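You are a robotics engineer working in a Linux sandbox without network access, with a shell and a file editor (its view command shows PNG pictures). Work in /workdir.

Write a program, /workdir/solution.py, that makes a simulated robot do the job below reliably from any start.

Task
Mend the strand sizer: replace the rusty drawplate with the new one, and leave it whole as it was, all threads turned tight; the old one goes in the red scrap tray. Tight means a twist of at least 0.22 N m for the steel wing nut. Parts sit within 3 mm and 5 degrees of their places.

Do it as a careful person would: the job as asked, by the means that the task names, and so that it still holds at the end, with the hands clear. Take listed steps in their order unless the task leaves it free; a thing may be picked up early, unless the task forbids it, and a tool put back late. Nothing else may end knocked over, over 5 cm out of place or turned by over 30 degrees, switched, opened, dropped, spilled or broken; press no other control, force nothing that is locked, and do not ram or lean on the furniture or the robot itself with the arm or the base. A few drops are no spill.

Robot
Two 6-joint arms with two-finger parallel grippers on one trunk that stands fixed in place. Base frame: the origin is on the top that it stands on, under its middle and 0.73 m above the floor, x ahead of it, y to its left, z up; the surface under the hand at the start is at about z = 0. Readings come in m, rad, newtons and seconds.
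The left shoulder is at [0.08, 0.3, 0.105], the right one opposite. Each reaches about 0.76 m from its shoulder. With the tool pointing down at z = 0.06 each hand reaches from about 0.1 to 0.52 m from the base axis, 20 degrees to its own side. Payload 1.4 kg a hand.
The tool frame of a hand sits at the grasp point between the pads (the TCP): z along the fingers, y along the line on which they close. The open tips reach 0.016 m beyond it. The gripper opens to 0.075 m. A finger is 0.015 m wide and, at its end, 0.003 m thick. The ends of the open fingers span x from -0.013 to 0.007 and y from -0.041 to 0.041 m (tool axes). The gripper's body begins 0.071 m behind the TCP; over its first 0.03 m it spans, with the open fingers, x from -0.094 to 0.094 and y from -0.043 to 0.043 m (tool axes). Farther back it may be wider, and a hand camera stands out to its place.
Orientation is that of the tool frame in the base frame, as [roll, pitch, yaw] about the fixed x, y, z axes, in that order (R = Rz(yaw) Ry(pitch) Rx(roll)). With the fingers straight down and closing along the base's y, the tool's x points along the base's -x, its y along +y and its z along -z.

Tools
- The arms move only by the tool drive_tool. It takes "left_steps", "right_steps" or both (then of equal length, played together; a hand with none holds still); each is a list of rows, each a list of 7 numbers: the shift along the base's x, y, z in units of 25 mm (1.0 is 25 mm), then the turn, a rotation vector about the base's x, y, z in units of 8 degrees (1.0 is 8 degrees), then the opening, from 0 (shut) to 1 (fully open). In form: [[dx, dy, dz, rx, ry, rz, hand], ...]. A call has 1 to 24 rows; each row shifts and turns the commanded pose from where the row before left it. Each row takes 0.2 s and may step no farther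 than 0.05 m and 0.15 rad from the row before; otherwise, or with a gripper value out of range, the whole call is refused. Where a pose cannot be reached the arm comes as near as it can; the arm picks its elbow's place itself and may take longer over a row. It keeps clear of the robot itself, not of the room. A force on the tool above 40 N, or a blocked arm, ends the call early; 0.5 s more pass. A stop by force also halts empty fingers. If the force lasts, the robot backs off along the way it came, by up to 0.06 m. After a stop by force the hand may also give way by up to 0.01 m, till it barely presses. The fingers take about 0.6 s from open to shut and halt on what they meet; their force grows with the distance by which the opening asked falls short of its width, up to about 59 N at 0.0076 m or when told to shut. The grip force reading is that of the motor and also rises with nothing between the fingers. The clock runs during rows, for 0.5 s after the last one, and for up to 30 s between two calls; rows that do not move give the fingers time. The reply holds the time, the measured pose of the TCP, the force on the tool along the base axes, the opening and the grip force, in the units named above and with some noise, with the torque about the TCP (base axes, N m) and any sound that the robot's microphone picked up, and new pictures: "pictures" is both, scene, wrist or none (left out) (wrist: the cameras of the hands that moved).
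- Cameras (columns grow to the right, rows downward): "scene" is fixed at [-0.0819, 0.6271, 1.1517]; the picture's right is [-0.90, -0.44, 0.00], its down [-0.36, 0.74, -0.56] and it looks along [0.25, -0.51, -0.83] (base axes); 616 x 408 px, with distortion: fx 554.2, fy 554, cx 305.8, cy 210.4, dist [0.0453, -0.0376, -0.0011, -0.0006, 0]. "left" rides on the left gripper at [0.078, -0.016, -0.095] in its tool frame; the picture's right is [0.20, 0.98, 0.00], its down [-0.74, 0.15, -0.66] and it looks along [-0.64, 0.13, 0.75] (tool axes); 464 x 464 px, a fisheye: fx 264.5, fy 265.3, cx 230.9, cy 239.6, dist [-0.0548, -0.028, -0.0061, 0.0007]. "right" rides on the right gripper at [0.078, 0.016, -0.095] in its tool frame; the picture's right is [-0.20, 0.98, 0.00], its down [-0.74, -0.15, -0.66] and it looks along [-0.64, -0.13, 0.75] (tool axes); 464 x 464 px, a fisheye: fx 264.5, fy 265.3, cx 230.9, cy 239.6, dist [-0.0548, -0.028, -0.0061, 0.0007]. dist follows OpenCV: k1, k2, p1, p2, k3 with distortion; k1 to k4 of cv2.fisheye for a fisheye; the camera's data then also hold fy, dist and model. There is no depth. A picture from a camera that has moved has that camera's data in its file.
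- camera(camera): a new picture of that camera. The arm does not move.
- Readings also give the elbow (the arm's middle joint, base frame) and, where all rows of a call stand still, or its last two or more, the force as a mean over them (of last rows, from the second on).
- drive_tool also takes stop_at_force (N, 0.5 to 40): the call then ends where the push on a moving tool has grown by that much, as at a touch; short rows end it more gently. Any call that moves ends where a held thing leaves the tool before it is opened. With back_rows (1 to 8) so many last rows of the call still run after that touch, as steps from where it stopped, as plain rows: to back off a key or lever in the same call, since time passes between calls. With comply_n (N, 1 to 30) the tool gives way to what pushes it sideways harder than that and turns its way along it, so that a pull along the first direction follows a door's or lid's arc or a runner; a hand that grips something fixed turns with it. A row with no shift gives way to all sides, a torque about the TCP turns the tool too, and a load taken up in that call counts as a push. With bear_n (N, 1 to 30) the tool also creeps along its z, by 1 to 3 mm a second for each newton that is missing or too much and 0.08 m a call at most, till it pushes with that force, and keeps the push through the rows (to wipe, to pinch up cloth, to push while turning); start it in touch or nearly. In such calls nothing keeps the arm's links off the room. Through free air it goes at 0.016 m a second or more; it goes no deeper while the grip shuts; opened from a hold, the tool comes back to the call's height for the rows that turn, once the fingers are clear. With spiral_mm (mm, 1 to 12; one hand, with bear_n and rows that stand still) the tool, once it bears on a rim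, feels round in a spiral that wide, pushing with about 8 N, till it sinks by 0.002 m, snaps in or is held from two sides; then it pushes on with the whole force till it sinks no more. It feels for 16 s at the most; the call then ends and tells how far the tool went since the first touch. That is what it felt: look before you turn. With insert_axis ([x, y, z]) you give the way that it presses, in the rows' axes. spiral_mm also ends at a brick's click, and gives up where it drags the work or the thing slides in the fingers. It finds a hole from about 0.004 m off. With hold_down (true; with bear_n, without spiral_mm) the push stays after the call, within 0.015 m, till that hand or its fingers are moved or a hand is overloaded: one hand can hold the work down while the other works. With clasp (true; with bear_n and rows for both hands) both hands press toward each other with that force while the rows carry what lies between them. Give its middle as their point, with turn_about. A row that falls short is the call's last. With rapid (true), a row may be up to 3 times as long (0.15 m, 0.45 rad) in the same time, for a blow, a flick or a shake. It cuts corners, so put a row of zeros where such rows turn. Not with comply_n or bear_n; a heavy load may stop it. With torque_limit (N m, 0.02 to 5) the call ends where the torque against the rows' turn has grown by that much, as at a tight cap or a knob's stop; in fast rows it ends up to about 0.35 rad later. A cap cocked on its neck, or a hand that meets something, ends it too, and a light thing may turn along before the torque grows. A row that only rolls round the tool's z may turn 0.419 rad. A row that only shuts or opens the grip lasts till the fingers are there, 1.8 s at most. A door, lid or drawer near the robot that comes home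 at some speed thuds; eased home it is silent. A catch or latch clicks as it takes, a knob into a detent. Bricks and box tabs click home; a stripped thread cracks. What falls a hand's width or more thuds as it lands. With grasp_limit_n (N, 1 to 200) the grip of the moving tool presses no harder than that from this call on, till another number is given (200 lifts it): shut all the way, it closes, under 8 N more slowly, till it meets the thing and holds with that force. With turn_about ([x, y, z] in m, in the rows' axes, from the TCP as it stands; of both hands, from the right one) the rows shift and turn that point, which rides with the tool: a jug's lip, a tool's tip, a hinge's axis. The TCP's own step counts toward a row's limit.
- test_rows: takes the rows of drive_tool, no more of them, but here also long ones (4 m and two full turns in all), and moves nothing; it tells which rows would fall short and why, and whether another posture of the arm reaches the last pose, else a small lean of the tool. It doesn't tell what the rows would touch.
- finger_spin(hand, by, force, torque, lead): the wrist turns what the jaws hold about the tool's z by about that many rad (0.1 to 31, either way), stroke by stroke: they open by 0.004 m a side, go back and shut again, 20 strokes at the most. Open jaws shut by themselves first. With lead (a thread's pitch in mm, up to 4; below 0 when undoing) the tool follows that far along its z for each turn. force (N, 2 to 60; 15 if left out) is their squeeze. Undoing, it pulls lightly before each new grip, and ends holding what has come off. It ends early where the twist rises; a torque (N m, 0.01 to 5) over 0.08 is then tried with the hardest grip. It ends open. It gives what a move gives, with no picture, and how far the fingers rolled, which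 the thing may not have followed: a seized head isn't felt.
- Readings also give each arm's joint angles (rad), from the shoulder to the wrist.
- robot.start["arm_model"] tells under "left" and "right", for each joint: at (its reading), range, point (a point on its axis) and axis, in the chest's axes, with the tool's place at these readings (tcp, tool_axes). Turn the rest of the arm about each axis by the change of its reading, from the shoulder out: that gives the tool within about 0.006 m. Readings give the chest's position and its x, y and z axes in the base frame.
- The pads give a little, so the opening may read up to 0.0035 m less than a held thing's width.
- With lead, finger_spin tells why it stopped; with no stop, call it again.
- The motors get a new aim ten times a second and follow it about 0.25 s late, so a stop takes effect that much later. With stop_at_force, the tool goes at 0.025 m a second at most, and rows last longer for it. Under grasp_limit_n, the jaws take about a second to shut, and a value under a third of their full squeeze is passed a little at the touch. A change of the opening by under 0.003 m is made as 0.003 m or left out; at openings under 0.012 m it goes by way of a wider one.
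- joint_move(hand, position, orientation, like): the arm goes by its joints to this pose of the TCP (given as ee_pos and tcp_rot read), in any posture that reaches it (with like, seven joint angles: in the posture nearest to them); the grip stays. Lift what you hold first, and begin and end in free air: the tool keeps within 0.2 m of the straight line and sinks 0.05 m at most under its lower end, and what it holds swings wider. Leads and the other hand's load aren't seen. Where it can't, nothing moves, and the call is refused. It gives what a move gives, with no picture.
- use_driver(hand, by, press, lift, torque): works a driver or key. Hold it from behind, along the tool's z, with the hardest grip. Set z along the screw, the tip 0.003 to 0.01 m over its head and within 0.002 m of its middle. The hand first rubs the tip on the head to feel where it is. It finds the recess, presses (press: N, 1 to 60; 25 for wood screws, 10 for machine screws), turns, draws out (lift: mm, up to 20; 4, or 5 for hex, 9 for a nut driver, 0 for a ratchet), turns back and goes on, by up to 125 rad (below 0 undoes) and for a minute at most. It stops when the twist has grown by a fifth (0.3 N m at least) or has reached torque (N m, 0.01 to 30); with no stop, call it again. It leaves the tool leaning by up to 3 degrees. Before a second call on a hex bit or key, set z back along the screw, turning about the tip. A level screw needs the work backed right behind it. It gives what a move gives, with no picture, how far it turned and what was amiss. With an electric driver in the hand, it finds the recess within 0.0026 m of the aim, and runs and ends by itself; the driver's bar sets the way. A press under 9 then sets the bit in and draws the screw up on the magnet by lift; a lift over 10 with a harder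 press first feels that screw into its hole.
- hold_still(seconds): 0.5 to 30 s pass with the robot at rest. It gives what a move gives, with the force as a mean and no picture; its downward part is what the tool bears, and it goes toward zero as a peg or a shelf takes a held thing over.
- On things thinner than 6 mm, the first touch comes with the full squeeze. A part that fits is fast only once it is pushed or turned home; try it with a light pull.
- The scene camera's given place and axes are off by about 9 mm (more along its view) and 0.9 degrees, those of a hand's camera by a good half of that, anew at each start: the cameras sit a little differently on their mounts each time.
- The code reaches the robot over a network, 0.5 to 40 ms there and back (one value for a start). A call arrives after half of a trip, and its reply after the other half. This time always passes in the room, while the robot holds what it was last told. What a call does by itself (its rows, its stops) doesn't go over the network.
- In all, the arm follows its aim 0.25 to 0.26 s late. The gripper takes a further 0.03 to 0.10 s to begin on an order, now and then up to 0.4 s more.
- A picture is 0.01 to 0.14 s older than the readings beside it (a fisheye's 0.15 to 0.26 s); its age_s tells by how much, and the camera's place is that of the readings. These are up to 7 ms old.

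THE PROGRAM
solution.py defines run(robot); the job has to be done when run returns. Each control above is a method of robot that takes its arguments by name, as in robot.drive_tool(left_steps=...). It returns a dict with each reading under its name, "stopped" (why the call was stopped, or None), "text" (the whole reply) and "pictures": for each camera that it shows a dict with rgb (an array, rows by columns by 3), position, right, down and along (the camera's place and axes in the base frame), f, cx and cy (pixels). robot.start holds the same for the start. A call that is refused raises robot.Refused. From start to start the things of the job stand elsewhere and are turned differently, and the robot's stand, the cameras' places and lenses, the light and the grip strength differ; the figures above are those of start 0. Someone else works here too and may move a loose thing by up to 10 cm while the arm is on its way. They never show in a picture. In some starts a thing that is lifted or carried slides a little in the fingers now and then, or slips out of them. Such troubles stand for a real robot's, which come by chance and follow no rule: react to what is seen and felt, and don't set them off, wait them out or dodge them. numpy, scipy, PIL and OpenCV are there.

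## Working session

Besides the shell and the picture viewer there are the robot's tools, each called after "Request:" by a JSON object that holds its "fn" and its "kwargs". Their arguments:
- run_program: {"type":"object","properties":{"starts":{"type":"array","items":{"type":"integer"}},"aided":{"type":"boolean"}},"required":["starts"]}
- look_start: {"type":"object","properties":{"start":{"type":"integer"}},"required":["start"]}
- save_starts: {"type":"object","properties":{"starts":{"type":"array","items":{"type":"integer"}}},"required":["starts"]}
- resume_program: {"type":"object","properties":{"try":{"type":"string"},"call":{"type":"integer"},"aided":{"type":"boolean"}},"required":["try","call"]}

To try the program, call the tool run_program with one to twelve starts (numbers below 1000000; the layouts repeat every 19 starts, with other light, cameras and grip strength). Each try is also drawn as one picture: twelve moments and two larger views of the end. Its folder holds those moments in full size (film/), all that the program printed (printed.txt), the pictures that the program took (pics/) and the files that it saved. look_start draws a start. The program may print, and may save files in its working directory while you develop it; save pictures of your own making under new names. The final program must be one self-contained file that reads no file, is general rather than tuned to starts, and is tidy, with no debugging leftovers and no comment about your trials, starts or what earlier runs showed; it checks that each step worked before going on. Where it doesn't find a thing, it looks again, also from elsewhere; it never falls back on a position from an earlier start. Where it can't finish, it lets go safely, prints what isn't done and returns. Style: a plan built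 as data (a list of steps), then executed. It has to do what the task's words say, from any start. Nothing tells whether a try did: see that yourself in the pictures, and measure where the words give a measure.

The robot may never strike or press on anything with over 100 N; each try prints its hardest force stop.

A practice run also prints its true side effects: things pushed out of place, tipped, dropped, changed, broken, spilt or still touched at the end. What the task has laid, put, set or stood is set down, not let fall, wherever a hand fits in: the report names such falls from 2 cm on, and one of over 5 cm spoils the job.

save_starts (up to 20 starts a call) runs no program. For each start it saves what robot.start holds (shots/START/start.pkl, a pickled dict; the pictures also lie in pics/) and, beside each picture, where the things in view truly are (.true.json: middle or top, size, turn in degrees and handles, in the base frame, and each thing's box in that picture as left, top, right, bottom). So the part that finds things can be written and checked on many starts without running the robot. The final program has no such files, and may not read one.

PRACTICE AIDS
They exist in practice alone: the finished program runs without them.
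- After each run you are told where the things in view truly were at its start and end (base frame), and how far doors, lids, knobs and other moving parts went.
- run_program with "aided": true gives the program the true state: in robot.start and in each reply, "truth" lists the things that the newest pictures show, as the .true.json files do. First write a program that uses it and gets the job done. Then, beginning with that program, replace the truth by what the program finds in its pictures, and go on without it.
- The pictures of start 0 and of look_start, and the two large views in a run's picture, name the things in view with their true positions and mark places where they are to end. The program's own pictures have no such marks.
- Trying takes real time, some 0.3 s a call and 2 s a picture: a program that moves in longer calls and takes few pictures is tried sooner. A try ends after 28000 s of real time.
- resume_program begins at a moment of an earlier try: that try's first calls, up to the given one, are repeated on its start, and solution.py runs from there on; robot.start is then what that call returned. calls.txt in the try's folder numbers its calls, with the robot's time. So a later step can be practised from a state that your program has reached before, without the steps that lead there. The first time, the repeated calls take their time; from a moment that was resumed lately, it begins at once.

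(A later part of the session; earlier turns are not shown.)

View /workdir/tmp/sh.jpg

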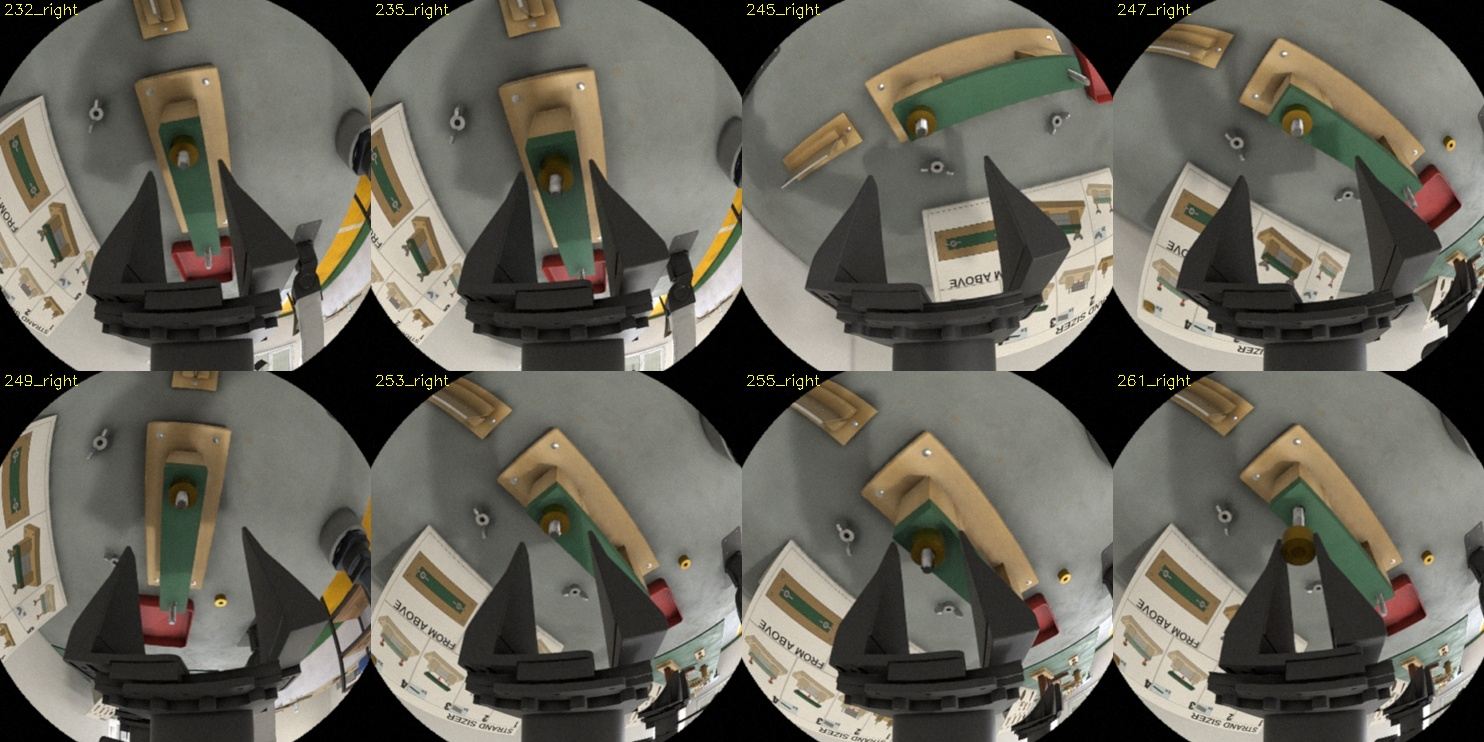

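View /workdir/tmp/sh2.jpg

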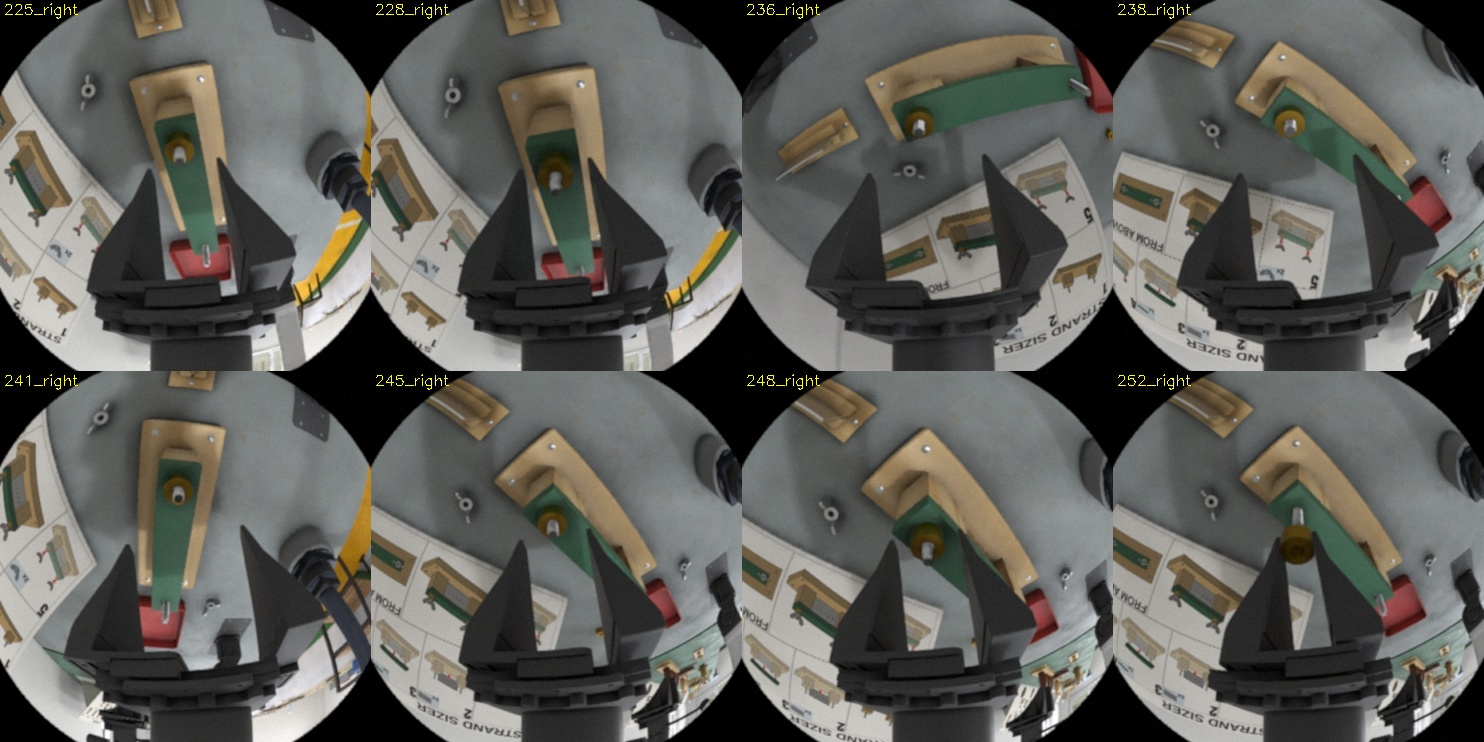

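View /workdir/tmp/sh3.jpg

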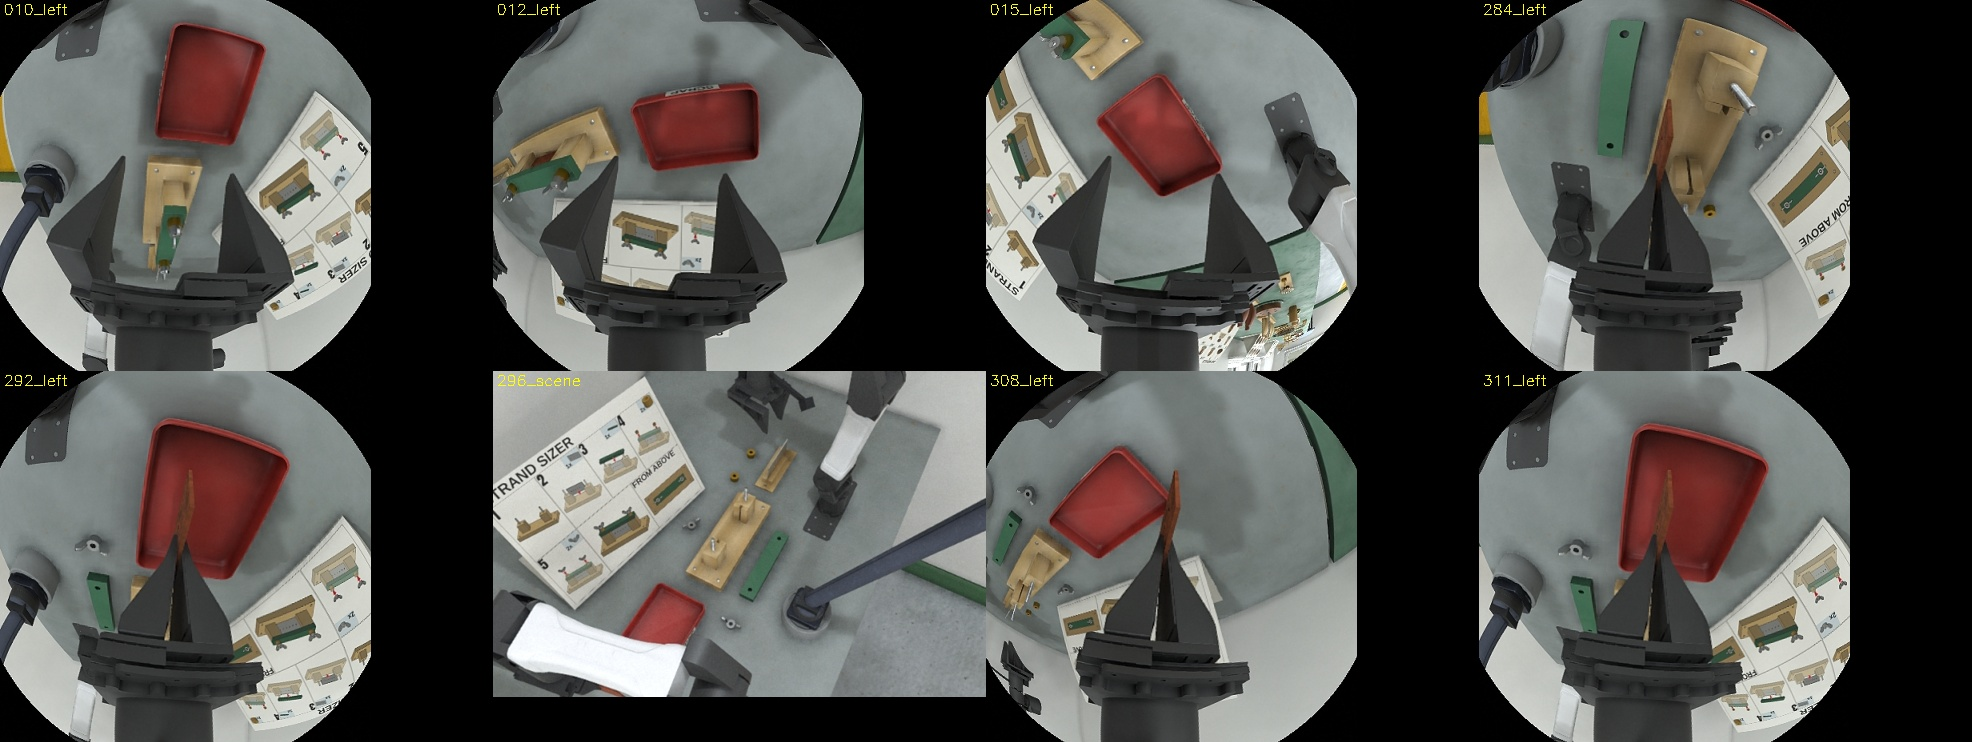

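View /workdir/tmp/sh4.jpg

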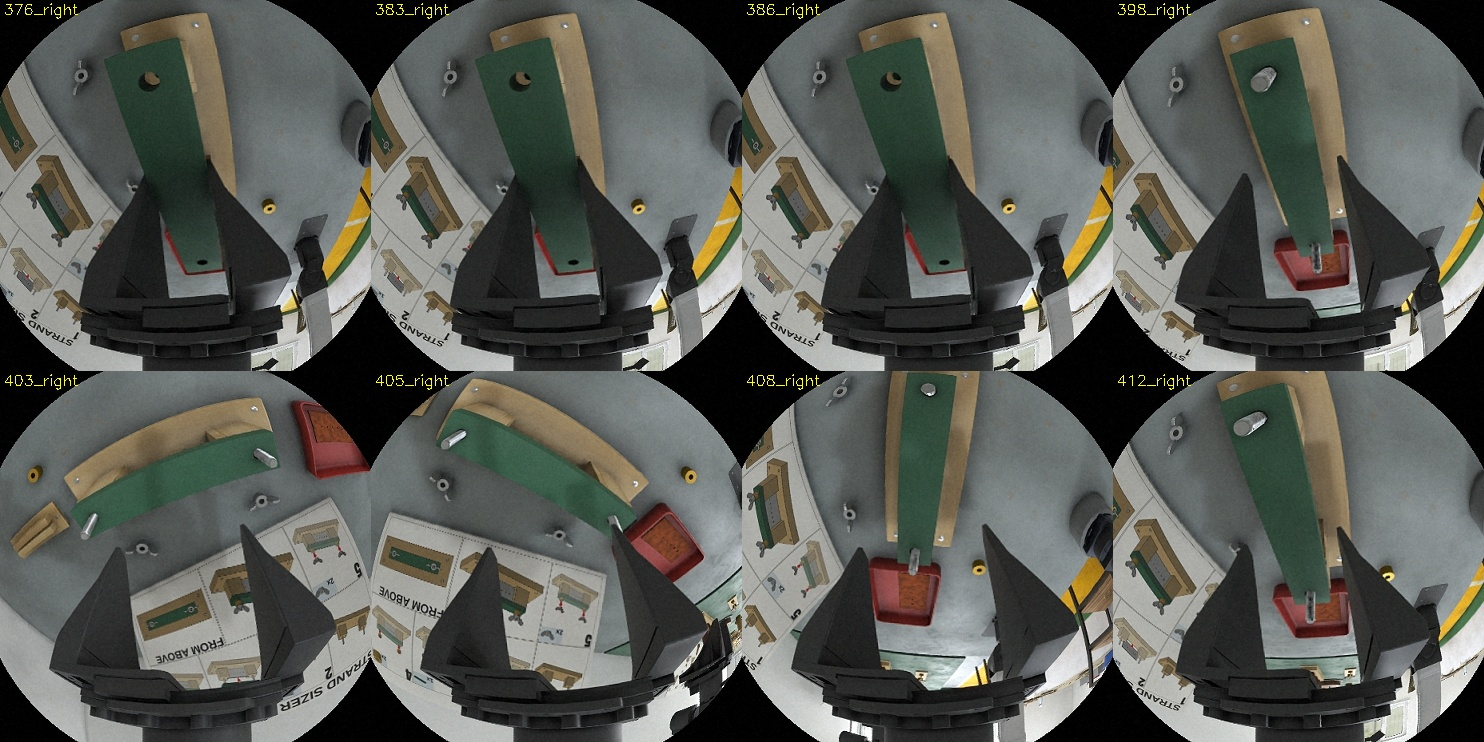

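```bash
cd /workdir && cat src/c_view.py
```

```text
from b_solids import *  # dev


# ---------------------------------------------------------------- pictures

CELL, SPAN = 2.5 * MM, 0.55
GRID = np.stack(np.meshgrid(*[np.arange(-SPAN, SPAN, CELL)] * 2, [0.0]), axis=-1)[:, :, 0]


class View:
    """One picture with its lens. `pose` and `doubt` tell where the camera was, `blinds` what is in its way."""

    def __init__(self, shot):
        self.fisheye = shot.get("model") == "fisheye"
        self.focal = np.array([shot["f"], shot.get("fy", shot["f"])])
        self.centre = np.array([shot["cx"], shot["cy"]])
        self.dist = np.array(shot.get("dist", np.zeros(5)), float)
        axes = np.column_stack([shot["right"], shot["down"], shot["along"]])
        self.read = pose(shot["position"], Rotation.from_matrix(axes).as_matrix())
        self.pose, self.doubt, self.blinds = self.read, spread(10 * MM, DEG), []
        self.rgb = np.asarray(shot["rgb"], np.float32)
        self.size = np.array(self.rgb.shape[1::-1])
        lit = (cv2.blur(self.rgb.max(2), (5, 5)) > 14).astype(np.uint8)
        rim = cv2.convexHull(cv2.findNonZero(lit))
        self.field = cv2.erode(cv2.fillConvexPoly(np.zeros_like(lit), rim, 1), np.ones((11, 11), np.uint8),
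                               borderValue=0)
        self.rgb *= 110 / np.median(self.rgb[self.field > 0])
        logs = np.log(cv2.GaussianBlur(self.rgb, (0, 0), 0.8) + 8)
        self.tint = np.dstack([logs[..., 0] - logs[..., 1], logs[..., 2] - logs[..., 1]])
        self.tint -= np.median(self.tint[self.field > 0], axis=0).clip(-0.45, 0.45)
        self.smooth = cv2.GaussianBlur(self.rgb, (0, 0), 0.6)

    def project(self, points):
        """Pixels of points that are given in the camera's frame."""
        k, flat, depth = self.dist, points[..., :2], points[..., 2:]
        if self.fisheye:
            radius = np.linalg.norm(flat, axis=-1, keepdims=True) + 1e-12
            angle = np.minimum(np.arctan2(radius, depth), 1.3)
            flat = flat / radius * angle * np.polyval([*k[3::-1], 1], angle ** 2)
        else:
            flat = flat / np.maximum(depth, 1e-3)
            square = np.minimum((flat ** 2).sum(-1, keepdims=True), 1)
            flat = (flat * (np.polyval([k[4], k[1], k[0], 1], square) + 2 * (flat @ k[[3, 2]])[..., None])
                    + square * k[[3, 2]])
        return flat * self.focal + self.centre

    def rays(self, pixels):
        undo = cv2.fisheye.undistortPoints if self.fisheye else cv2.undistortPoints
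        flat = undo(((pixels - self.centre) / self.focal).reshape(-1, 1, 2), np.eye(3), self.dist)
        return unit(np.column_stack([flat.reshape(-1, 2), np.ones(len(flat))]))

    @staticmethod
    def sample(image, pixels):
        grid = pixels.reshape(-1, pixels.shape[-2], 2).astype(np.float32)
        values = cv2.remap(image, grid, None, cv2.INTER_LINEAR, borderMode=cv2.BORDER_REPLICATE)
        return values.reshape(pixels.shape[:-1] + image.shape[2:])

    def shows(self, pixels):
        return (self.sample(self.field, pixels) > 0) & (abs(pixels / self.size - 0.5) < 0.495).all(-1)

    def coloured(self, colour):
        """Which pixels have one of the bright colours."""
        tint = np.array(TINT[colour])
        share = self.tint @ tint / (tint @ tint)
        aside = abs(self.tint @ (tint[::-1] * [1, -1])) / (tint @ tint)
        return ((share > 0.5) & (aside < 0.3 * share + 0.05)).astype(np.uint8)

    def among(self, things):
        """The shapes that may be in the way, with their poses in the camera's frame."""
        return self.blinds + [(thing.shape, inv(self.pose) @ thing.place) for thing in things]

    def overhead(self, image, height=0.0):
        """An image of this view, laid on a level plane and seen from above, on the cells of GRID."""
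        seen = carry(inv(self.pose), GRID + EZ * height)
        pixels = self.project(seen)
        return self.sample(image, pixels) * (self.shows(pixels) & (seen[..., 2] > 0.5 * np.linalg.norm(seen, axis=-1)))


def cast(things, rays):
    """Depth and colour of what rays from the camera meet; things are (shape, pose in the camera's frame)."""
    depth, colour = np.full(len(rays), np.inf), np.zeros(len(rays), int)
    for shape, place in things:
        reach, piece = shape.cast(inv(place)[:3, 3], rays @ place[:3, :3])
        colour = np.where(reach < depth, shape.colour[piece], colour)
        depth = np.minimum(depth, reach)
    return depth, colour


class Outline:
    """Points on the edges of a shape that the camera should see, and the colours on their two sides."""

    def __init__(self, view, shape, place, others=(), most=1000, margin=3.0):
        edges, share = shape.outline(inv(place)[:3, 3], 2.5 / view.focal[0], most)
        a, b = shape.corners[shape.ends[edges, 0]], shape.corners[shape.ends[edges, 1]]
        points = a + share[:, None] * (b - a)
        seen = carry(place, points)
        pixels = view.project(seen)
        along = unit(view.project(carry(place, points + 0.2 * MM * unit(b - a))) - pixels)
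        across = along[:, ::-1] * [-1, 1]
        keep = view.shows(pixels) & (seen[:, 2] > 0.01) if len(edges) else np.zeros(0, bool)
        colours = np.zeros((2, len(edges)), int)
        if keep.any():
            things, distance = [(shape, place), *others], np.linalg.norm(seen, axis=1)
            keep &= cast(things, unit(seen))[0] > distance - 0.5 * MM
            for side, sign in enumerate((-1, 1)):
                colours[side] = cast(things, view.rays(pixels + sign * 1.2 * across))[1]
                if others:
                    keep &= cast(others, view.rays(pixels + sign * margin * across))[0] > distance - 6 * MM
        self.view, self.edges, self.share = view, edges[keep], share[keep]
        self.points, self.across, self.colours = points[keep], across[keep], colours[:, keep]
        mirror, black = (self.colours == COLOURS.index(colour) for colour in ("steel", "black"))
        self.step = (TINTS[self.colours[1]] - TINTS[self.colours[0]]) * ~(mirror | black).any(0)[:, None]
        self.rise = black[0] * 1.0 - black[1]
        self.border = self.colours[0] != self.colours[1]

    def pixels(self, place):
        return self.view.project(carry(place, self.points))

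    def profile(self, image, pixels, offsets):
        along = self.across[:, ::-1] * [-1, 1]
        line = pixels[:, None] + offsets[:, None] * self.across[:, None]
        return sum(self.view.sample(image, line + t * along[:, None]) for t in (-1.3, 0, 1.3)) / 3

    def evidence(self, pixels, reach):
        """For offsets across each edge point: how much the picture there looks like that edge (0 to 1)."""
        offsets = np.arange(-reach - 2, reach + 2.1, 0.5)
        rgb, tint = (self.profile(image, pixels, offsets) for image in (self.view.smooth, self.view.tint))
        slope = rgb[:, 6:-2] - rgb[:, 2:-6]
        level = (rgb[:, 8:] + rgb[:, :-8]).mean(2) / 2
        contrast = np.linalg.norm(slope, axis=2) / (level + 30)
        score = contrast / (contrast + 0.25)
        size = np.linalg.norm(self.step, axis=1)
        agree = ((tint[:, 8:] - tint[:, :-8]) * self.step[:, None]).sum(2) / (size[:, None] ** 2 + 1e-6)
        score = np.where(size[:, None] > 0.2, (0.4 + 0.6 * score) * (agree * 1.6).clip(0, 1), 0.8 * score)
        score *= (self.rise[:, None] * slope.sum(2) >= 0) | (size[:, None] > 0.2)
        return offsets[4:-4], score, contrast

    def find(self, pixels, reach):
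        """Offset (px) of the picture's edge from each point, and the trust in it."""
        offsets, score, contrast = self.evidence(pixels, reach + 0.5)
        peak = (contrast[:, 1:-1] >= contrast[:, :-2]) & (contrast[:, 1:-1] > contrast[:, 2:])
        merit = peak * score[:, 1:-1] * np.exp(-0.5 * (offsets[1:-1] / (0.8 * reach)) ** 2)
        rows, best = np.arange(len(pixels)), merit.argmax(1) + 1
        before, at, after = (contrast[rows, best + k] for k in (-1, 0, 1))
        fine = (0.25 * (before - after) / np.minimum(before - 2 * at + after, -1e-6)).clip(-0.25, 0.25)
        trust = np.where(merit.max(1) > 0, ((score[rows, best] - 0.12) / 0.4).clip(0, 1), 0)
        return offsets[best] + fine, trust

    def slopes(self, place):
        """How each point's offset changes with a small motion of the shape in its own frame."""
        here = self.pixels(place)
        return np.column_stack([((self.pixels(place @ motion(d)) - here) * self.across).sum(1)
                                for d in np.eye(6) * 1e-5]) / 1e-5


class Fit:
    """Moves a shape till its edges lie on the picture's. `doubt` is the covariance of its pose (own frame).

    `count` edge points then agree. `match` is their share, `firm` their share in the direction that is worst off.
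    """

    def __init__(self, view, shape, place, doubt, others=(), reaches=(8, 5, 3, 2, 1.5)):
        start, stiff = place, np.linalg.inv(doubt)
        self.place, self.info, self.match, self.firm, self.count = place, np.zeros((6, 6)), 0.0, 0.0, 0
        for reach in reaches:
            self.outline = line = Outline(view, shape, place, others, margin=min(reach, 4) + 1)
            if len(line.points) < 8:
                return
            found, trust = line.find(line.pixels(place), reach)
            slopes, astray = line.slopes(place), six_of(inv(start) @ place)
            step = np.zeros(6)
            for scale in np.maximum(reach * np.array([0.7, 0.5, 0.35, 0.25, 0.25]), 0.45):
                weight = trust / (1 + ((found - slopes @ step) / scale) ** 2) ** 2 / max(1.5, reach) ** 2
                info = slopes.T @ (weight[:, None] * slopes)
                step = np.linalg.solve(info + stiff, slopes.T @ (weight * found) - stiff @ astray)
            place = place @ motion(step)
        good = (abs(found - slopes @ step) < 0.9) & (trust > 0.2)
        self.good = good  # dev
        self.place, self.info, self.count = place, info, int(good.sum())
        self.match = good[line.border].mean() if line.border.any() else 0.0
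        pull = slopes[line.border, :3] ** 2
        self.firm = (good[line.border] @ pull / (pull.sum(0) + 1e-3 * pull.sum() + 1e-9)).min()


def spread(shift, turn):
    return np.diag(np.r_[np.broadcast_to(shift, 3), np.broadcast_to(turn, 3)] ** 2)


def adjoint(frame):
    """Maps a small motion given in `frame` to the same motion given in its parent."""
    turn, out = frame[:3, :3], np.zeros((6, 6))
    out[:3, :3] = out[3:, 3:] = turn
    out[:3, 3:] = np.cross(frame[:3, 3], turn.T).T
    return out


def moved_doubt(frame, doubt):
    return adjoint(frame) @ doubt @ adjoint(frame).T


def likeness(line, places, width=None):
    """How well an outline lies on the picture at each of many poses; the closer the poses, the finer the test."""
    view = line.view
    pixels = view.project(np.einsum("nij,mj->nmi", places[:, :3, :3], line.points) + places[:, None, :3, 3])
    width = width or np.clip(0.5 * (pixels * line.across).sum(2).std(0).mean(), 1.5, 9)
    out, back = pixels + width * line.across, pixels - width * line.across
    size = (line.step ** 2).sum(1)
    tinted = size > 0.04
    score = np.zeros(pixels.shape[:2])
    if tinted.any():
        change = view.sample(view.tint, out[:, tinted]) - view.sample(view.tint, back[:, tinted])
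        score[:, tinted] = (1.4 * (change * line.step[tinted]).sum(2) / size[tinted]).clip(0, 1)
    if not tinted.all():
        a, b = (view.sample(view.smooth, side[:, ~tinted]).mean(2) for side in (out, back))
        change = (a - b) / ((a + b) / 2 + 30)
        change = np.where(line.rise[~tinted] != 0, change * line.rise[~tinted], 0.6 * abs(change)).clip(0)
        score[:, ~tinted] = change / (change + 0.15)
    return score.mean(1)


def search(sights, shape, doubt, rounds=5, tries=900):
    """A rough correction of a pose with a wide doubt: random ones are drawn ever closer round the best so far.

    A sight is a view, the shape's pose in the frame of its camera, and the other things in that frame.
    """
    chance = np.random.default_rng(0)
    stiff, mean, scatter = np.linalg.inv(doubt), np.zeros(6), doubt
    for _ in range(rounds):
        lines = [(Outline(view, shape, place @ motion(mean), others, 400), place) for view, place, others in sights]
        lines = [(line, place) for line, place in lines if len(line.points) >= 8]
        if not lines:
            break
        for _ in range(2):
            sixes = mean + chance.standard_normal((tries, 6)) @ np.linalg.cholesky(scatter).T
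            moves = np.tile(np.eye(4), (tries, 1, 1))
            moves[:, :3, 3], moves[:, :3, :3] = sixes[:, :3], rot(sixes[:, 3:])
            score = np.mean([likeness(line, place @ moves) for line, place in lines], axis=0)
            best = sixes[np.argsort(0.002 * ((sixes @ stiff) * sixes).sum(1) - score)[:tries // 25]]
            mean, scatter = best[:tries // 75].mean(0), 1.3 * np.cov(best.T) + 1e-4 * doubt
    return motion(mean)
```

```bash
cd /workdir && cat src/e_arm.py; cat dev.py; cat tmp/stub0.py; cat tmp/stub.py; cat show.sh brief.sh
```

```text
from d_things import *  # dev


# ---------------------------------------------------------------- the arms

MOST_ROLL = 150 * DEG


class Trouble(Exception):
    """A step did not come out as it should."""


class OutOfReach(Trouble):
    """An arm fell short of a pose, so as not to meet the robot."""


class Chain:
    """The joints of one arm, as the robot describes them."""

    USED = [0, 1, 3, 4, 5, 6]

    def __init__(self, model, chest):
        self.zero, self.range = (np.array(model[key])[self.USED] for key in ("at", "range"))
        self.points = carry(chest, np.array(model["point"])[self.USED])
        self.axes = unit(np.array(model["axis"])[self.USED] @ chest[:3, :3].T)
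        self.tool = chest @ pose(model["tcp"], Rotation.from_matrix(np.transpose(model["tool_axes"])).as_matrix())

    def forward(self, angles):
        """The tool's pose, and how it moves with each joint."""
        frame, axes, points = np.eye(4), [], []
        for turn, axis, point in zip(rot(self.axes * (angles - self.zero)[:, None]), self.axes, self.points):
            axes.append(frame[:3, :3] @ axis)
            points.append(carry(frame, point))
            frame = frame @ pose(point - turn @ point, turn)
        frame = frame @ self.tool
        return frame, np.hstack([np.cross(axes, frame[:3, 3] - points), axes]).T

    def inverse(self, goal, angles):
        for _ in range(40):
            frame, rates = self.forward(angles)
            miss = np.r_[goal[:3, 3] - frame[:3, 3], rotvec(goal[:3, :3] @ frame[:3, :3].T)]
            if abs(miss).max() < 2e-5:
                return angles
            step = np.linalg.solve(rates.T @ rates + 1e-6 * np.eye(6), rates.T @ miss)
            angles = angles + step * min(1, 0.4 / abs(step).max())
        return None

    def leeway(self, angles):
        return min((angles - self.range[:, 0]).min(), (self.range[:, 1] - angles).min())


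class Arm:
    """One arm. It learns from its pictures how its true pose in the sizer's frame differs from its readings."""

    STAND, OFFSET, SAG, MOUNT, PLAY = slice(0, 6), slice(6, 12), slice(12, 15), slice(15, 21), slice(21, 27)
    PLAY_SIZE = np.array([0.15, 0.12, 0.2, 0.3, 0.3, 0.3]) * DEG

    def __init__(self, robot, side):
        start = robot.start
        self.robot, self.side, self.stand = robot, side, pose()
        self.chain = Chain(start["arm_model"][side], pose(start["chest position"], np.transpose(start["chest axes"])))
        self.state = np.zeros(27)
        self.state[self.SAG] = 0.0, 0.09, 0.0
        self.doubt = np.diag(np.r_[np.zeros(6), np.full(6, 2 * DEG), np.full(3, 0.05), np.full(3, 4.5 * MM),
                                   np.full(3, 0.35 * DEG), self.PLAY_SIZE] ** 2)
        self.angles = np.array(start[side + "_joint angles"])[Chain.USED]
        self.take(start)
        self.aim, self.grip = self.reading, 1.0
        self.load, self.grasp, self.held, self.resting, self.missed = None, None, None, False, []
        self.mount = inv(self.reading) @ View(start["pictures"][side]).read

    # ---- where the hand is

    def anchor(self, sizer, doubt):
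        """From now on, reckon in the frame of the sizer, which has about this pose in the base frame."""
        self.stand = inv(sizer)
        self.doubt[self.STAND, self.STAND] = doubt

    def take(self, reply):
        """Note the readings of a reply."""
        side = self.side
        self.reply = reply
        self.reading = pose(reply[side + "_ee_pos"], Rotation.from_euler("xyz", reply[side + "_tcp_rot"]).as_matrix())
        self.gap = reply[side + "_finger_gap"]
        self.force = self.stand[:3, :3] @ reply[side + "_wrist_force"]
        self.torque = self.stand[:3, :3] @ reply[side + "_ft_torque"]
        rough = np.array(reply[side + "_joint angles"])[Chain.USED]
        exact = self.chain.inverse(self.reading, rough)
        angles = rough if exact is None else exact
        kept = np.ones(27)
        kept[self.PLAY] = np.exp(-abs(angles - self.angles) / 0.25 - 0.02)
        self.state, self.doubt = kept * self.state, np.outer(kept, kept) * self.doubt
        self.doubt[self.PLAY, self.PLAY] += np.diag((1 - kept[self.PLAY] ** 2) * self.PLAY_SIZE ** 2)
        self.angles = angles

    def bend(self, state, angles):
        """How far the joints truly are from their readings."""
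        levers = -self.chain.forward(angles)[1][2, 1:4]
        return state[self.OFFSET] + state[self.PLAY] + np.r_[0, state[self.SAG] * (levers - 0.15), 0, 0]

    def tool_at(self, state, angles):
        return motion(state[self.STAND]) @ self.stand @ self.chain.forward(angles + self.bend(state, angles))[0]

    def camera_at(self, state):
        return self.tool_at(state, self.angles) @ motion(state[self.MOUNT]) @ self.mount

    def hand_at(self, state):
        """The tool's pose in the camera's frame."""
        return inv(motion(state[self.MOUNT]) @ self.mount)

    tool = property(lambda self: self.tool_at(self.state, self.angles))
    camera = property(lambda self: self.camera_at(self.state))
    hand = property(lambda self: self.hand_at(self.state))
    shoulder = property(lambda self: carry(motion(self.state[self.STAND]) @ self.stand, self.chain.points[0]))

    def rates(self, predict, state):
        back = inv(predict(state))
        return np.column_stack([six_of(back @ predict(state + d)) for d in np.eye(27) * 1e-5]) / 1e-5

    def expect(self, predict):
        """A pose that follows from the state, and its doubt."""
        rates = self.rates(predict, self.state)
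        return predict(self.state), rates @ self.doubt @ rates.T + spread(0.1 * MM, 0.03 * DEG)

    def learn(self, predict, fit):
        """Correct the state by a pose that was measured in a picture."""
        noise = np.linalg.inv(fit.info + np.linalg.inv(spread(0.1, 1.0))) + spread(0.1 * MM, 0.03 * DEG)
        state = self.state
        for _ in range(3):
            rates = self.rates(predict, state)
            gain = self.doubt @ rates.T @ np.linalg.inv(rates @ self.doubt @ rates.T + noise)
            state = self.state + gain @ (six_of(inv(predict(state)) @ fit.place) + rates @ (state - self.state))
        doubt = self.doubt - gain @ rates @ self.doubt
        self.state, self.doubt = state, (doubt + doubt.T) / 2

    # ---- moving

    def azimuth(self, point):
        return heading(np.asarray(point) - self.shoulder)

    def polar(self, tool):
        """A tool pose as azimuth and radius round the shoulder, roll, and the two parts of its lean."""
        azimuth, lean = self.azimuth(tool[:3, 3]), np.cross(-EZ, tool[:3, 2])
        lean = unit(lean) * slant(tool)
        roll = wrap(heading(rot(-lean) @ -tool[:3, 0]) - azimuth)
        return np.array([azimuth, np.linalg.norm((tool[:3, 3] - self.shoulder)[:2]), roll, *lean[:2]])

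    def at_polar(self, height, azimuth, radius, roll=0.0, *lean):
        at = np.r_[self.shoulder[:2] + radius * np.array([np.cos(azimuth), np.sin(azimuth)]), height]
        return pose(at, rot([*(lean or (0, 0)), 0]) @ downward(at, azimuth + roll)[:3, :3])

    def drawn_in(self, height, azimuth, roll):
        """A pose close to the shoulder; azimuth and roll count toward the robot's middle."""
        inward = 1 if self.side == "right" else -1
        return self.at_polar(height, heading(self.stand[:3, 0]) + inward * azimuth, 0.2, inward * roll)

    def solve(self, goal):
        """The joint readings at which the tool truly has this pose, and how far they and the true angles go too near
        the joints' ends."""
        azimuth, _, roll = self.polar(goal)[:3]
        seed = np.array([(azimuth - heading(self.stand[:3, 0])) * np.sign(self.chain.axes[0, 2]), 0.1, 1.7, 1.2,
                         np.pi / 2, roll * np.sign(self.chain.axes[5, 2])])
        true = self.chain.inverse(inv(motion(self.state[self.STAND]) @ self.stand) @ goal, seed)
        if true is None:
            return None, 1.0
        angles = true - self.bend(self.state, true - self.bend(self.state, true))
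        return angles, max(0.02 - self.chain.leeway(angles), -self.chain.leeway(true))

    def eased(self, goal):
        """A pose, leaning outward no more than it takes to reach it, and the joint readings for it."""
        lean, (outward, radius, roll) = 0.0, self.polar(goal)[:3]
        while lean < 70 * DEG and abs(roll) < MOST_ROLL and radius < 0.6:
            leaning = pose(goal[:3, 3], tilt(lean, outward) @ goal[:3, :3])
            angles, lack = self.solve(leaning)
            if lack <= 0:
                return leaning, angles
            lean += min(0.45 * lack + 0.1 * DEG, 6 * DEG)
        raise Trouble(f"the {self.side} arm does not reach a pose")

    def strain(self, goal):
        """The lean that the arm would have to add to reach a pose. It counts more if the wrist is rolled near its
        end, or if the arm has fallen short of a pose close by."""
        try:
            leaning, angles = self.eased(goal)
        except Trouble:
            return np.inf
        lean = np.linalg.norm(rotvec(leaning @ inv(goal)))
        rolled = max(0, abs(angles[5]) + 0.15 - self.chain.range[5, 1])
        offs = [apart(pose([*goal[:2, 3], miss[2, 3]], goal), miss, 0.08) for miss in self.missed]
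        return lean + 0.3 * rolled + sum(max(0, 1 - off / 0.06) for off in offs) if lean < 30 * DEG else np.inf

    def aim_for(self, goal):
        return self.chain.forward(self.eased(goal)[1])[0]

    def rows(self, aims, grips):
        """The rows that lead on through these commanded poses, and the command at their end."""
        rows, at = [], self.aim
        for aim, grip in zip(aims, grips):
            step = np.r_[aim[:3, 3] - at[:3, 3], rotvec(aim @ inv(at))].round(4)  # the robot takes no finer steps
            at = pose(at[:3, 3] + step[:3], rot(step[3:]) @ at[:3, :3])
            rows.append([*(step[:3] / 0.025), *(step[3:] / (8 * DEG)), float(grip)])
        return rows, at

    def trial(self, tools):
        """What the robot says of a way through these poses, taken a little closer to it. Nothing moves."""
        ends = [np.r_[tool[2, 3], self.polar(tool)] for tool in (self.tool, tools[0])]
        way = [self.at_polar(*station) for station in np.linspace(*ends, 5)[1:-1]]
        way = [tool for tool in way if self.strain(tool) < np.inf] + tools[::1 + len(tools) // 20]
        aims = [self.aim_for(shifted(tool, -3 * MM * self.stand[:3, 0])) for tool in way]
        return self.robot.test_rows(**{self.side + "_steps": self.rows(aims, [self.grip] * len(aims))[0]})["text"]

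    def drive(self, aims, grips=None, **options):
        """Play commanded poses, one a row. Tells why the call stopped, or None."""
        grips = grips or [self.grip] * len(aims)
        for first in range(0, len(aims), 24):
            rows, at = self.rows(aims[first:first + 24], grips[first:])
            self.take(self.robot.drive_tool(**{self.side + "_steps": rows}, **options))
            stopped, short = self.reply["stopped"], "out of reach" in self.reply["text"]
            self.grip, self.aim = rows[-1][6], self.reading if stopped or short else at
            if self.load and self.gap < max(self.grasp.width - 5.5 * MM, 0.7 * MM):
                lost, self.load = self.load, None
                lost.fell, lost.last_place = True, self.tool @ self.held
                raise Trouble(f"the {lost.name} has slipped out of the fingers")
            if stopped:
                return stopped
            if short:
                self.missed.append(self.tool @ inv(self.reading) @ aims[-1])
                raise OutOfReach(f"the {self.side} arm would meet the robot")
        return None

    @staticmethod
    def line(start, end, stride):
        """Commanded poses on the straight way between two. A mere roll may go in longer rows."""
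        shift, turn = end[:3, 3] - start[:3, 3], rotvec(end @ inv(start))
        way, angle = np.linalg.norm(shift), np.linalg.norm(turn)
        off_axis = np.linalg.norm(np.cross(turn, start[:3, 2]))
        count = min(max(way / stride, angle / 0.145), max(way / (1.3 * MM), angle / 0.41, off_axis / (2 * DEG)))
        count = max(1, int(np.ceil(count)))
        return [pose(start[:3, 3] + shift * t, rot(turn * t) @ start[:3, :3]) for t in np.arange(1, count + 1) / count]

    def way(self, start, goals, stride=0.035):
        aims = [start]
        for goal in goals:
            aims += self.line(aims[-1], self.aim_for(goal), stride)
        return aims[1:]

    def move(self, *goals, stride=0.035, **options):
        return self.drive(self.way(self.aim, goals, stride), **options)

    def creep(self, goal, stride=0.01, **options):
        """A short move that allows for how far the soft joints now trail their command."""
        lag = (self.aim[:3, 3] - self.reading[:3, 3]).clip(-3 * MM, 3 * MM)
        twist = rotvec(self.aim @ inv(self.reading)).clip(-DEG, DEG)
        aim = self.aim_for(goal)
        return self.drive(self.line(self.aim, pose(aim[:3, 3] + lag, rot(twist) @ aim[:3, :3]), stride), **options)

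    def arrive(self):
        """In free air the tool ends close to its command. If not, it is held up, or a stop has changed the command."""
        astray = apart(self.aim, self.reading, 0.1)
        held_up = astray > 8 * MM and np.linalg.norm(self.force) > 4
        if held_up:
            self.relax()
        if astray > 5 * MM:
            self.aim = self.reading
        self.unhindered(held_up and "something holds it up")

    def settle(self, goal, within=0.7 * MM):
        """Correct the tool's pose till it is close to a goal, or bears on something."""
        before = self.force
        for _ in range(5):
            if apart(self.eased(goal)[0], self.tool, 0.06) < within or np.linalg.norm(self.force - before) > 9:
                return
            self.unhindered(self.creep(goal))

    def unhindered(self, stopped):
        if stopped:
            raise Trouble(f"the {self.side} arm was stopped: {stopped}")

    def relax(self):
        """Take the command back to where the tool is, so that it presses on nothing."""
        self.drive(self.line(self.aim, self.reading, 0.01))

    def open(self, *gaps, **options):
        return self.drive([self.aim] * len(gaps), [np.clip(gap / 0.075, 0, 1) for gap in gaps], **options)

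    def picture(self):
        return View(self.robot.camera(camera=self.side)["pictures"][self.side])
"""dev harness: runs PLAN steps with checkpoints, logs and overlays"""
from dv import *
import os, traceback, g_job, f_bench, c_view
from g_job import *
SKIP=('left_','right_','chest','clock','right joints','left joints','stops so','taken')
class Rec:
    def __init__(s,robot,n0=0): s.robot=robot;s.start=robot.start;s.Refused=robot.Refused;s.log=[('start',{},robot.start)];s.truth=robot.start.get('truth');s.n=n0;s.clock=0
    def __getattr__(s,n):
        def f(**k):
            r=getattr(s.robot,n)(**k);s.n+=1;s.log.append((n,k,{a:b for a,b in r.items() if a!='pictures' or KEEP}));s.clock=r.get('clock',s.clock)
            if r.get('truth'): s.truth=r['truth']
            ex=[l for l in r['text'].split('\n') if l and not l.startswith(SKIP)]
            if ex and n!='camera' and 'every row is in reach' not in r['text']: print('   !',s.n,[e[:95] for e in ex])
            return r
        return f
KEEP=False
G=dict(R=None,fits=[],view=None,job=None,origin=None)
_fit=Fit.__init__
def fit_init(self,view,*a,**k):
    _fit(self,view,*a,**k);self.view=view;G['fits'].append(self)
Fit.__init__=fit_init
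def flush():
    v=G['view']
    if v is None: return
    im=canvas(v,2);best={}
    for f in G['fits']:
        if f.view is v and hasattr(f,'good'):
            k=len(f.outline.view.size)*0+f.nplanes
            if k not in best or f.match>=best[k].match: best[k]=f
    for f in best.values(): drawfit(im,f)
    cv2.imwrite(f'v{v.n:04d}.jpg',label(im,f'{v.n} '+' '.join(f'{f.match:.2f}/{f.count}' for f in best.values())))
    G['fits']=[];G['view']=None
def fit_init2(self,view,shape,*a,**k):
    self.nplanes=len(shape.planes);fit_init(self,view,shape,*a,**k)
Fit.__init__=fit_init2
_pic=Arm.picture
def picture(self):
    flush();r=self.robot.camera(camera=self.side)['pictures'][self.side];v=View(r);v.n=G['R'].n;G['view']=v;v.shot=r;return v
Arm.picture=picture
_sv=Mover.scene_view
def scene_view(self):
    flush();v=_sv(self);v.n=G['R'].n;G['view']=v;return v
Mover.scene_view=scene_view
_look=Bench.look
def look(self,arm,**k):
    t0=arm.tool;h0=arm.held;v=_look(self,arm,**k)
    s=f'  look {v.n} {arm.side} tool {arm.tool[:3,3]*1000} located {getattr(v,"located",None)} jump {np.r_[(arm.tool-t0)[:3,3]*1000,np.degrees(rotvec(arm.tool@inv(t0)))]}'
    if arm.load: s+=f'\n       felt {getattr(v,"felt",None)} held {arm.held[:3,3]*1000} change {mmdeg(six_of(inv(h0)@arm.held))} at {mmdeg(six_of(arm.tool@arm.held))}'
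    print(s);truth()
    os.makedirs('views',exist_ok=True)
    pickle.dump(dict(shot=v.shot,pose=v.pose,doubt=v.doubt,hand=arm.hand,gap=arm.gap,side=arm.side,load=arm.load and arm.load.name,held=arm.held,
        places={t.name:t.place for t in self.things()},mounted={p.name:p.mounted for p in self.parts.values()},truth=G['R'].truth,origin=G['origin']),open(f'views/{v.n:04d}.pkl','wb'))
    return v
Bench.look=look
def truth():
    R=G['R']
    if not R.truth: return
    if G['origin'] is None:
        c=[t['centre'] for t in R.truth if t['name']=='green clamp bar']
        if c: G['origin']=np.array([c[0][0],c[0][1],0])
    if G['origin'] is None: return
    now={(t['name'][-9:],*np.round((np.array(t['centre'])-G['origin'])*1000).astype(int).tolist(),t['yaw'],t['tilt']) for t in R.truth if 'centre' in t}
    seen=G.setdefault('seen',set());new=now-seen;seen|=now
    if new: print('       truth',sorted(new))
def traced(cls,name,show=lambda s,a,r:''):
    old=getattr(cls,name);static=isinstance(cls.__dict__[name],staticmethod)
    def f(self,*a,**k):
        r=old(*a,**k) if static else old(self,*a,**k)
        if G['R']: print(f'  {name} #{G["R"].n} t={G["R"].clock}',show(self,a,r))
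        return r
    setattr(cls,name,f)
def st(arm): return f'tool {arm.tool[:3,3]*1000} roll {np.degrees(arm.polar(arm.tool)[2]):.0f} lag {(arm.reading-arm.aim)[:3,3]*1000} F {arm.force} Tz {arm.torque[2]:.2f} gap {arm.gap*1000:.1f}'
traced(Handler,'open_ways',lambda s,a,r:f'{[(np.array(w)[:,:2]*1000).round().tolist() for w in r[:4]]}')
traced(Handler,'drag',lambda s,a,r:' '.join(st(x) for x in s.arms if not x.resting))
traced(Handler,'choose',lambda s,a,r:r and f'{a[0].name} {r[0].side} {r[1].tool[:3,3]*1000} w {r[1].width*1000:.0f}/{r[1].opening*1000:.0f} makeshift {r[1].makeshift:.2f} lean {np.degrees(slant(a[0].place@r[1].tool)):.0f} roll {np.degrees(r[0].polar(a[0].place@r[1].tool)[2]):.0f}')
traced(Handler,'parking',lambda s,a,r:f'{a[1].name} {mmdeg(six_of(r))}')
traced(Handler,'lower',lambda s,a,r:f'above {r*1000:.1f} '+st(a[0]))
traced(Handler,'lift',lambda s,a,r:st(a[0]))
traced(Mover,'go',lambda s,a,r:st(a[0]))
traced(Job,'stroke',lambda s,a,r:f'{r} z {a[1].place[2,3]*1000:.1f} '+st(a[0]))
traced(Job,'comes_off',lambda s,a,r:f'{r} '+st(a[0]))
traced(Job,'tighten',lambda s,a,r:st(a[0]))
traced(Arm,'settle',lambda s,a,r:f'miss {apart(s.eased(a[0])[0],s.tool,.06)*1000:.1f} '+st(s))
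for nm in ('follow','find','follow_nut','seated'): traced(Bench,nm,lambda s,a,r:f'{a[1].name} {r} '+(f'{mmdeg(six_of(a[1].place))}' if a[1].place is not None else ''))
def where(p): return f'{p.place[:3,3]*1000} tilt {np.degrees(np.arccos(p.place[2,2].clip(-1,1))):.0f}' if p.place is not None else None
traced(Bench,'identify',lambda s,a,r:f'{a[1].name} near {a[2][0][:3,3]*1000} {r} merit {s.last[0]:.2f} {where(a[1])}')
traced(Bench,'oddities',lambda s,a,r:f'view {getattr(a[0],"n",0)} '+' '.join(f'{m*1e6:.0f}@{(p*1000).round()}' for m,p in r))
traced(Handler,'release',lambda s,a,r:st(a[0]))
traced(Handler,'square_up',lambda s,a,r:st(a[0]))
traced(Handler,'grip',lambda s,a,r:st(a[0]))
def save(job,name):
    rs=[(a,a.robot,a.reply) for a in job.arms];R=job.robot;job.robot=None
    for a,_,r in rs: a.robot=None;a.reply={k:v for k,v in r.items() if k!='pictures'}
    pickle.dump((job,R.n,G['origin']),open(name,'wb'));job.robot=R
    for a,_,r in rs: a.robot=R;a.reply=r
def load(name,robot):
    job,n,G['origin']=pickle.load(open(name,'rb'));R=Rec(robot,n);job.robot=R
    fresh=Bench();job.bench.__dict__.setdefault('shunned',[])
    for a in job.arms: a.__dict__.setdefault('missed',[])
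    for old,new in zip([job.bench.sizer,job.bench.robot,job.bench.tray,job.bench.rack,job.bench.leaflet,*job.bench.parts.values()],[fresh.sizer,fresh.robot,fresh.tray,fresh.rack,fresh.leaflet,*fresh.parts.values()]):
        keep={k:v for k,v in old.__dict__.items() if k in('place','mounted','last_place')};old.__dict__.pop('last_known',0);old.__dict__.update(new.__dict__);old.__dict__.update(keep)
    for a in job.arms: a.robot=R
    return job,R
def run_steps(robot,first=0,last=99,ck=None,extra=None,before=None):
    sys.stdout=open('out.txt','w',buffering=1);t0=time.time()
    if ck: job,R=load(f'/workdir/runs/{ck}/ck{first}.pkl',robot)
    else: R=Rec(robot);job=None
    G['R']=R;truth()
    try:
        job=job or Job(R)
        if extra: extra(job,R)
        else:
          for i,(step,name) in list(enumerate(PLAN))[first:last]:
            print(f'== {i} {step} {name} call {R.n} t={R.clock} real {time.time()-t0:.0f}')
            if before: before(job,i)
            if not job.attempt(getattr(job,step),*([job.bench.parts[name]] if name else [])):
                print('GAVE UP',i,step,name,file=sys.__stdout__);print('GAVE UP')
                job.attempt(job.let_go);break
            if before: before(job,-1)
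            save(job,f'ck{i+1}.pkl')
    except Exception as e:
        traceback.print_exc(file=sys.stdout);print('FAILED',repr(e),file=sys.__stdout__)
    finally:
        flush();print('real',time.time()-t0,'cpu',time.process_time());pickle.dump(R.log,open('log.pkl','wb'));sys.stdout=sys.__stdout__
        if job and before: before(job,-1)
        if job: save(job,'end.pkl')
import sys,os; sys.path.insert(0,'/workdir'); sys.path.insert(0,'/workdir/tmp')
import dev
def run(robot):
    dev.run_steps(robot,0,99)
import sys,os; sys.path.insert(0,'/workdir'); sys.path.insert(0,'/workdir/tmp')
import dev, drops, shove
S={221:(8,10),223:(8,9),224:(8,11),225:(8,12),226:(8,10),220:(8,9),230:(8,11),227:(8,12)}
D={201:(7,10),207:(3,6)}
def run(robot):
    s=int(os.getcwd().split('start')[-1])
    dev.run_steps(robot,0,99,before=shove.hook(S[s],s) if s in S else drops.hook({k:'drop' for k in D.get(s,())},s))
#!/bin/bash
# show.sh rundir [from-pattern [to-pattern]]
sed -n "/${2:-==}/,/${3:-^real}/p" runs/$1/out.txt | grep -v 'File\|\^\^\|~~~' | sed "s/[\"']stopped in row \([0-9]*\) [^:]*: the force on the tool changed.*/touch \1/; s/  */ /g; s/\[ /[/g; s/ \]/]/g" | cut -c1-190
#!/bin/bash
./show.sh "$@" | grep "choose\|Trouble\|^ !\|identify\|LET\|==\|drag\|open_ways\|parking\|GAVE\|Error" | cut -c1-150
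```

```bash
cd /workdir && grep -l "did not close" runs/*/out.txt runs/*/printed.txt | tr '\n' ' '; echo; cat runs/0[2-4]*/out.txt | grep "  grip #" | sed 's/.*gap //' | awk '{printf "%.1f\n", $1}' | sort -n | awk '{b=int($1*2)/2; h[b]++} END{for(k in h) print k, h[k]}' | sort -n | tr '\n' ';'; echo; grep -n camera runs/048_start252/calls.txt | sed -n 20,34p | tr '\n' ';'
```

```text
runs/027_start113/out.txt runs/030_start134/out.txt runs/038_start191/out.txt runs/038_start200/out.txt runs/039_start200/out.txt runs/043_start201/out.txt runs/043_start223/out.txt runs/040_start228/printed.txt runs/048_start252/printed.txt runs/048_start253/printed.txt 
1.5 39;2 108;10 1;10.5 5;13.5 2;15 2;17 1252;17.5 1516;18 34;19.5 1;20 14;20.5 211;21 2;33 116;33.5 2;48 1;54 3;54.5 14;55 3;
174:174 355.8 s camera;180:180 362.7 s camera;188:188 370.4 s camera;195:195 382.8 s camera;198:198 386.0 s camera;207:207 397.0 s camera;209:209 399.8 s camera;211:211 402.6 s camera;215:215 407.8 s camera;217:217 410.1 s camera;222:222 415.3 s camera;231:231 425.0 s camera;238:238 431.5 s camera;245:245 443.9 s camera;248:248 446.4 s camera;
```

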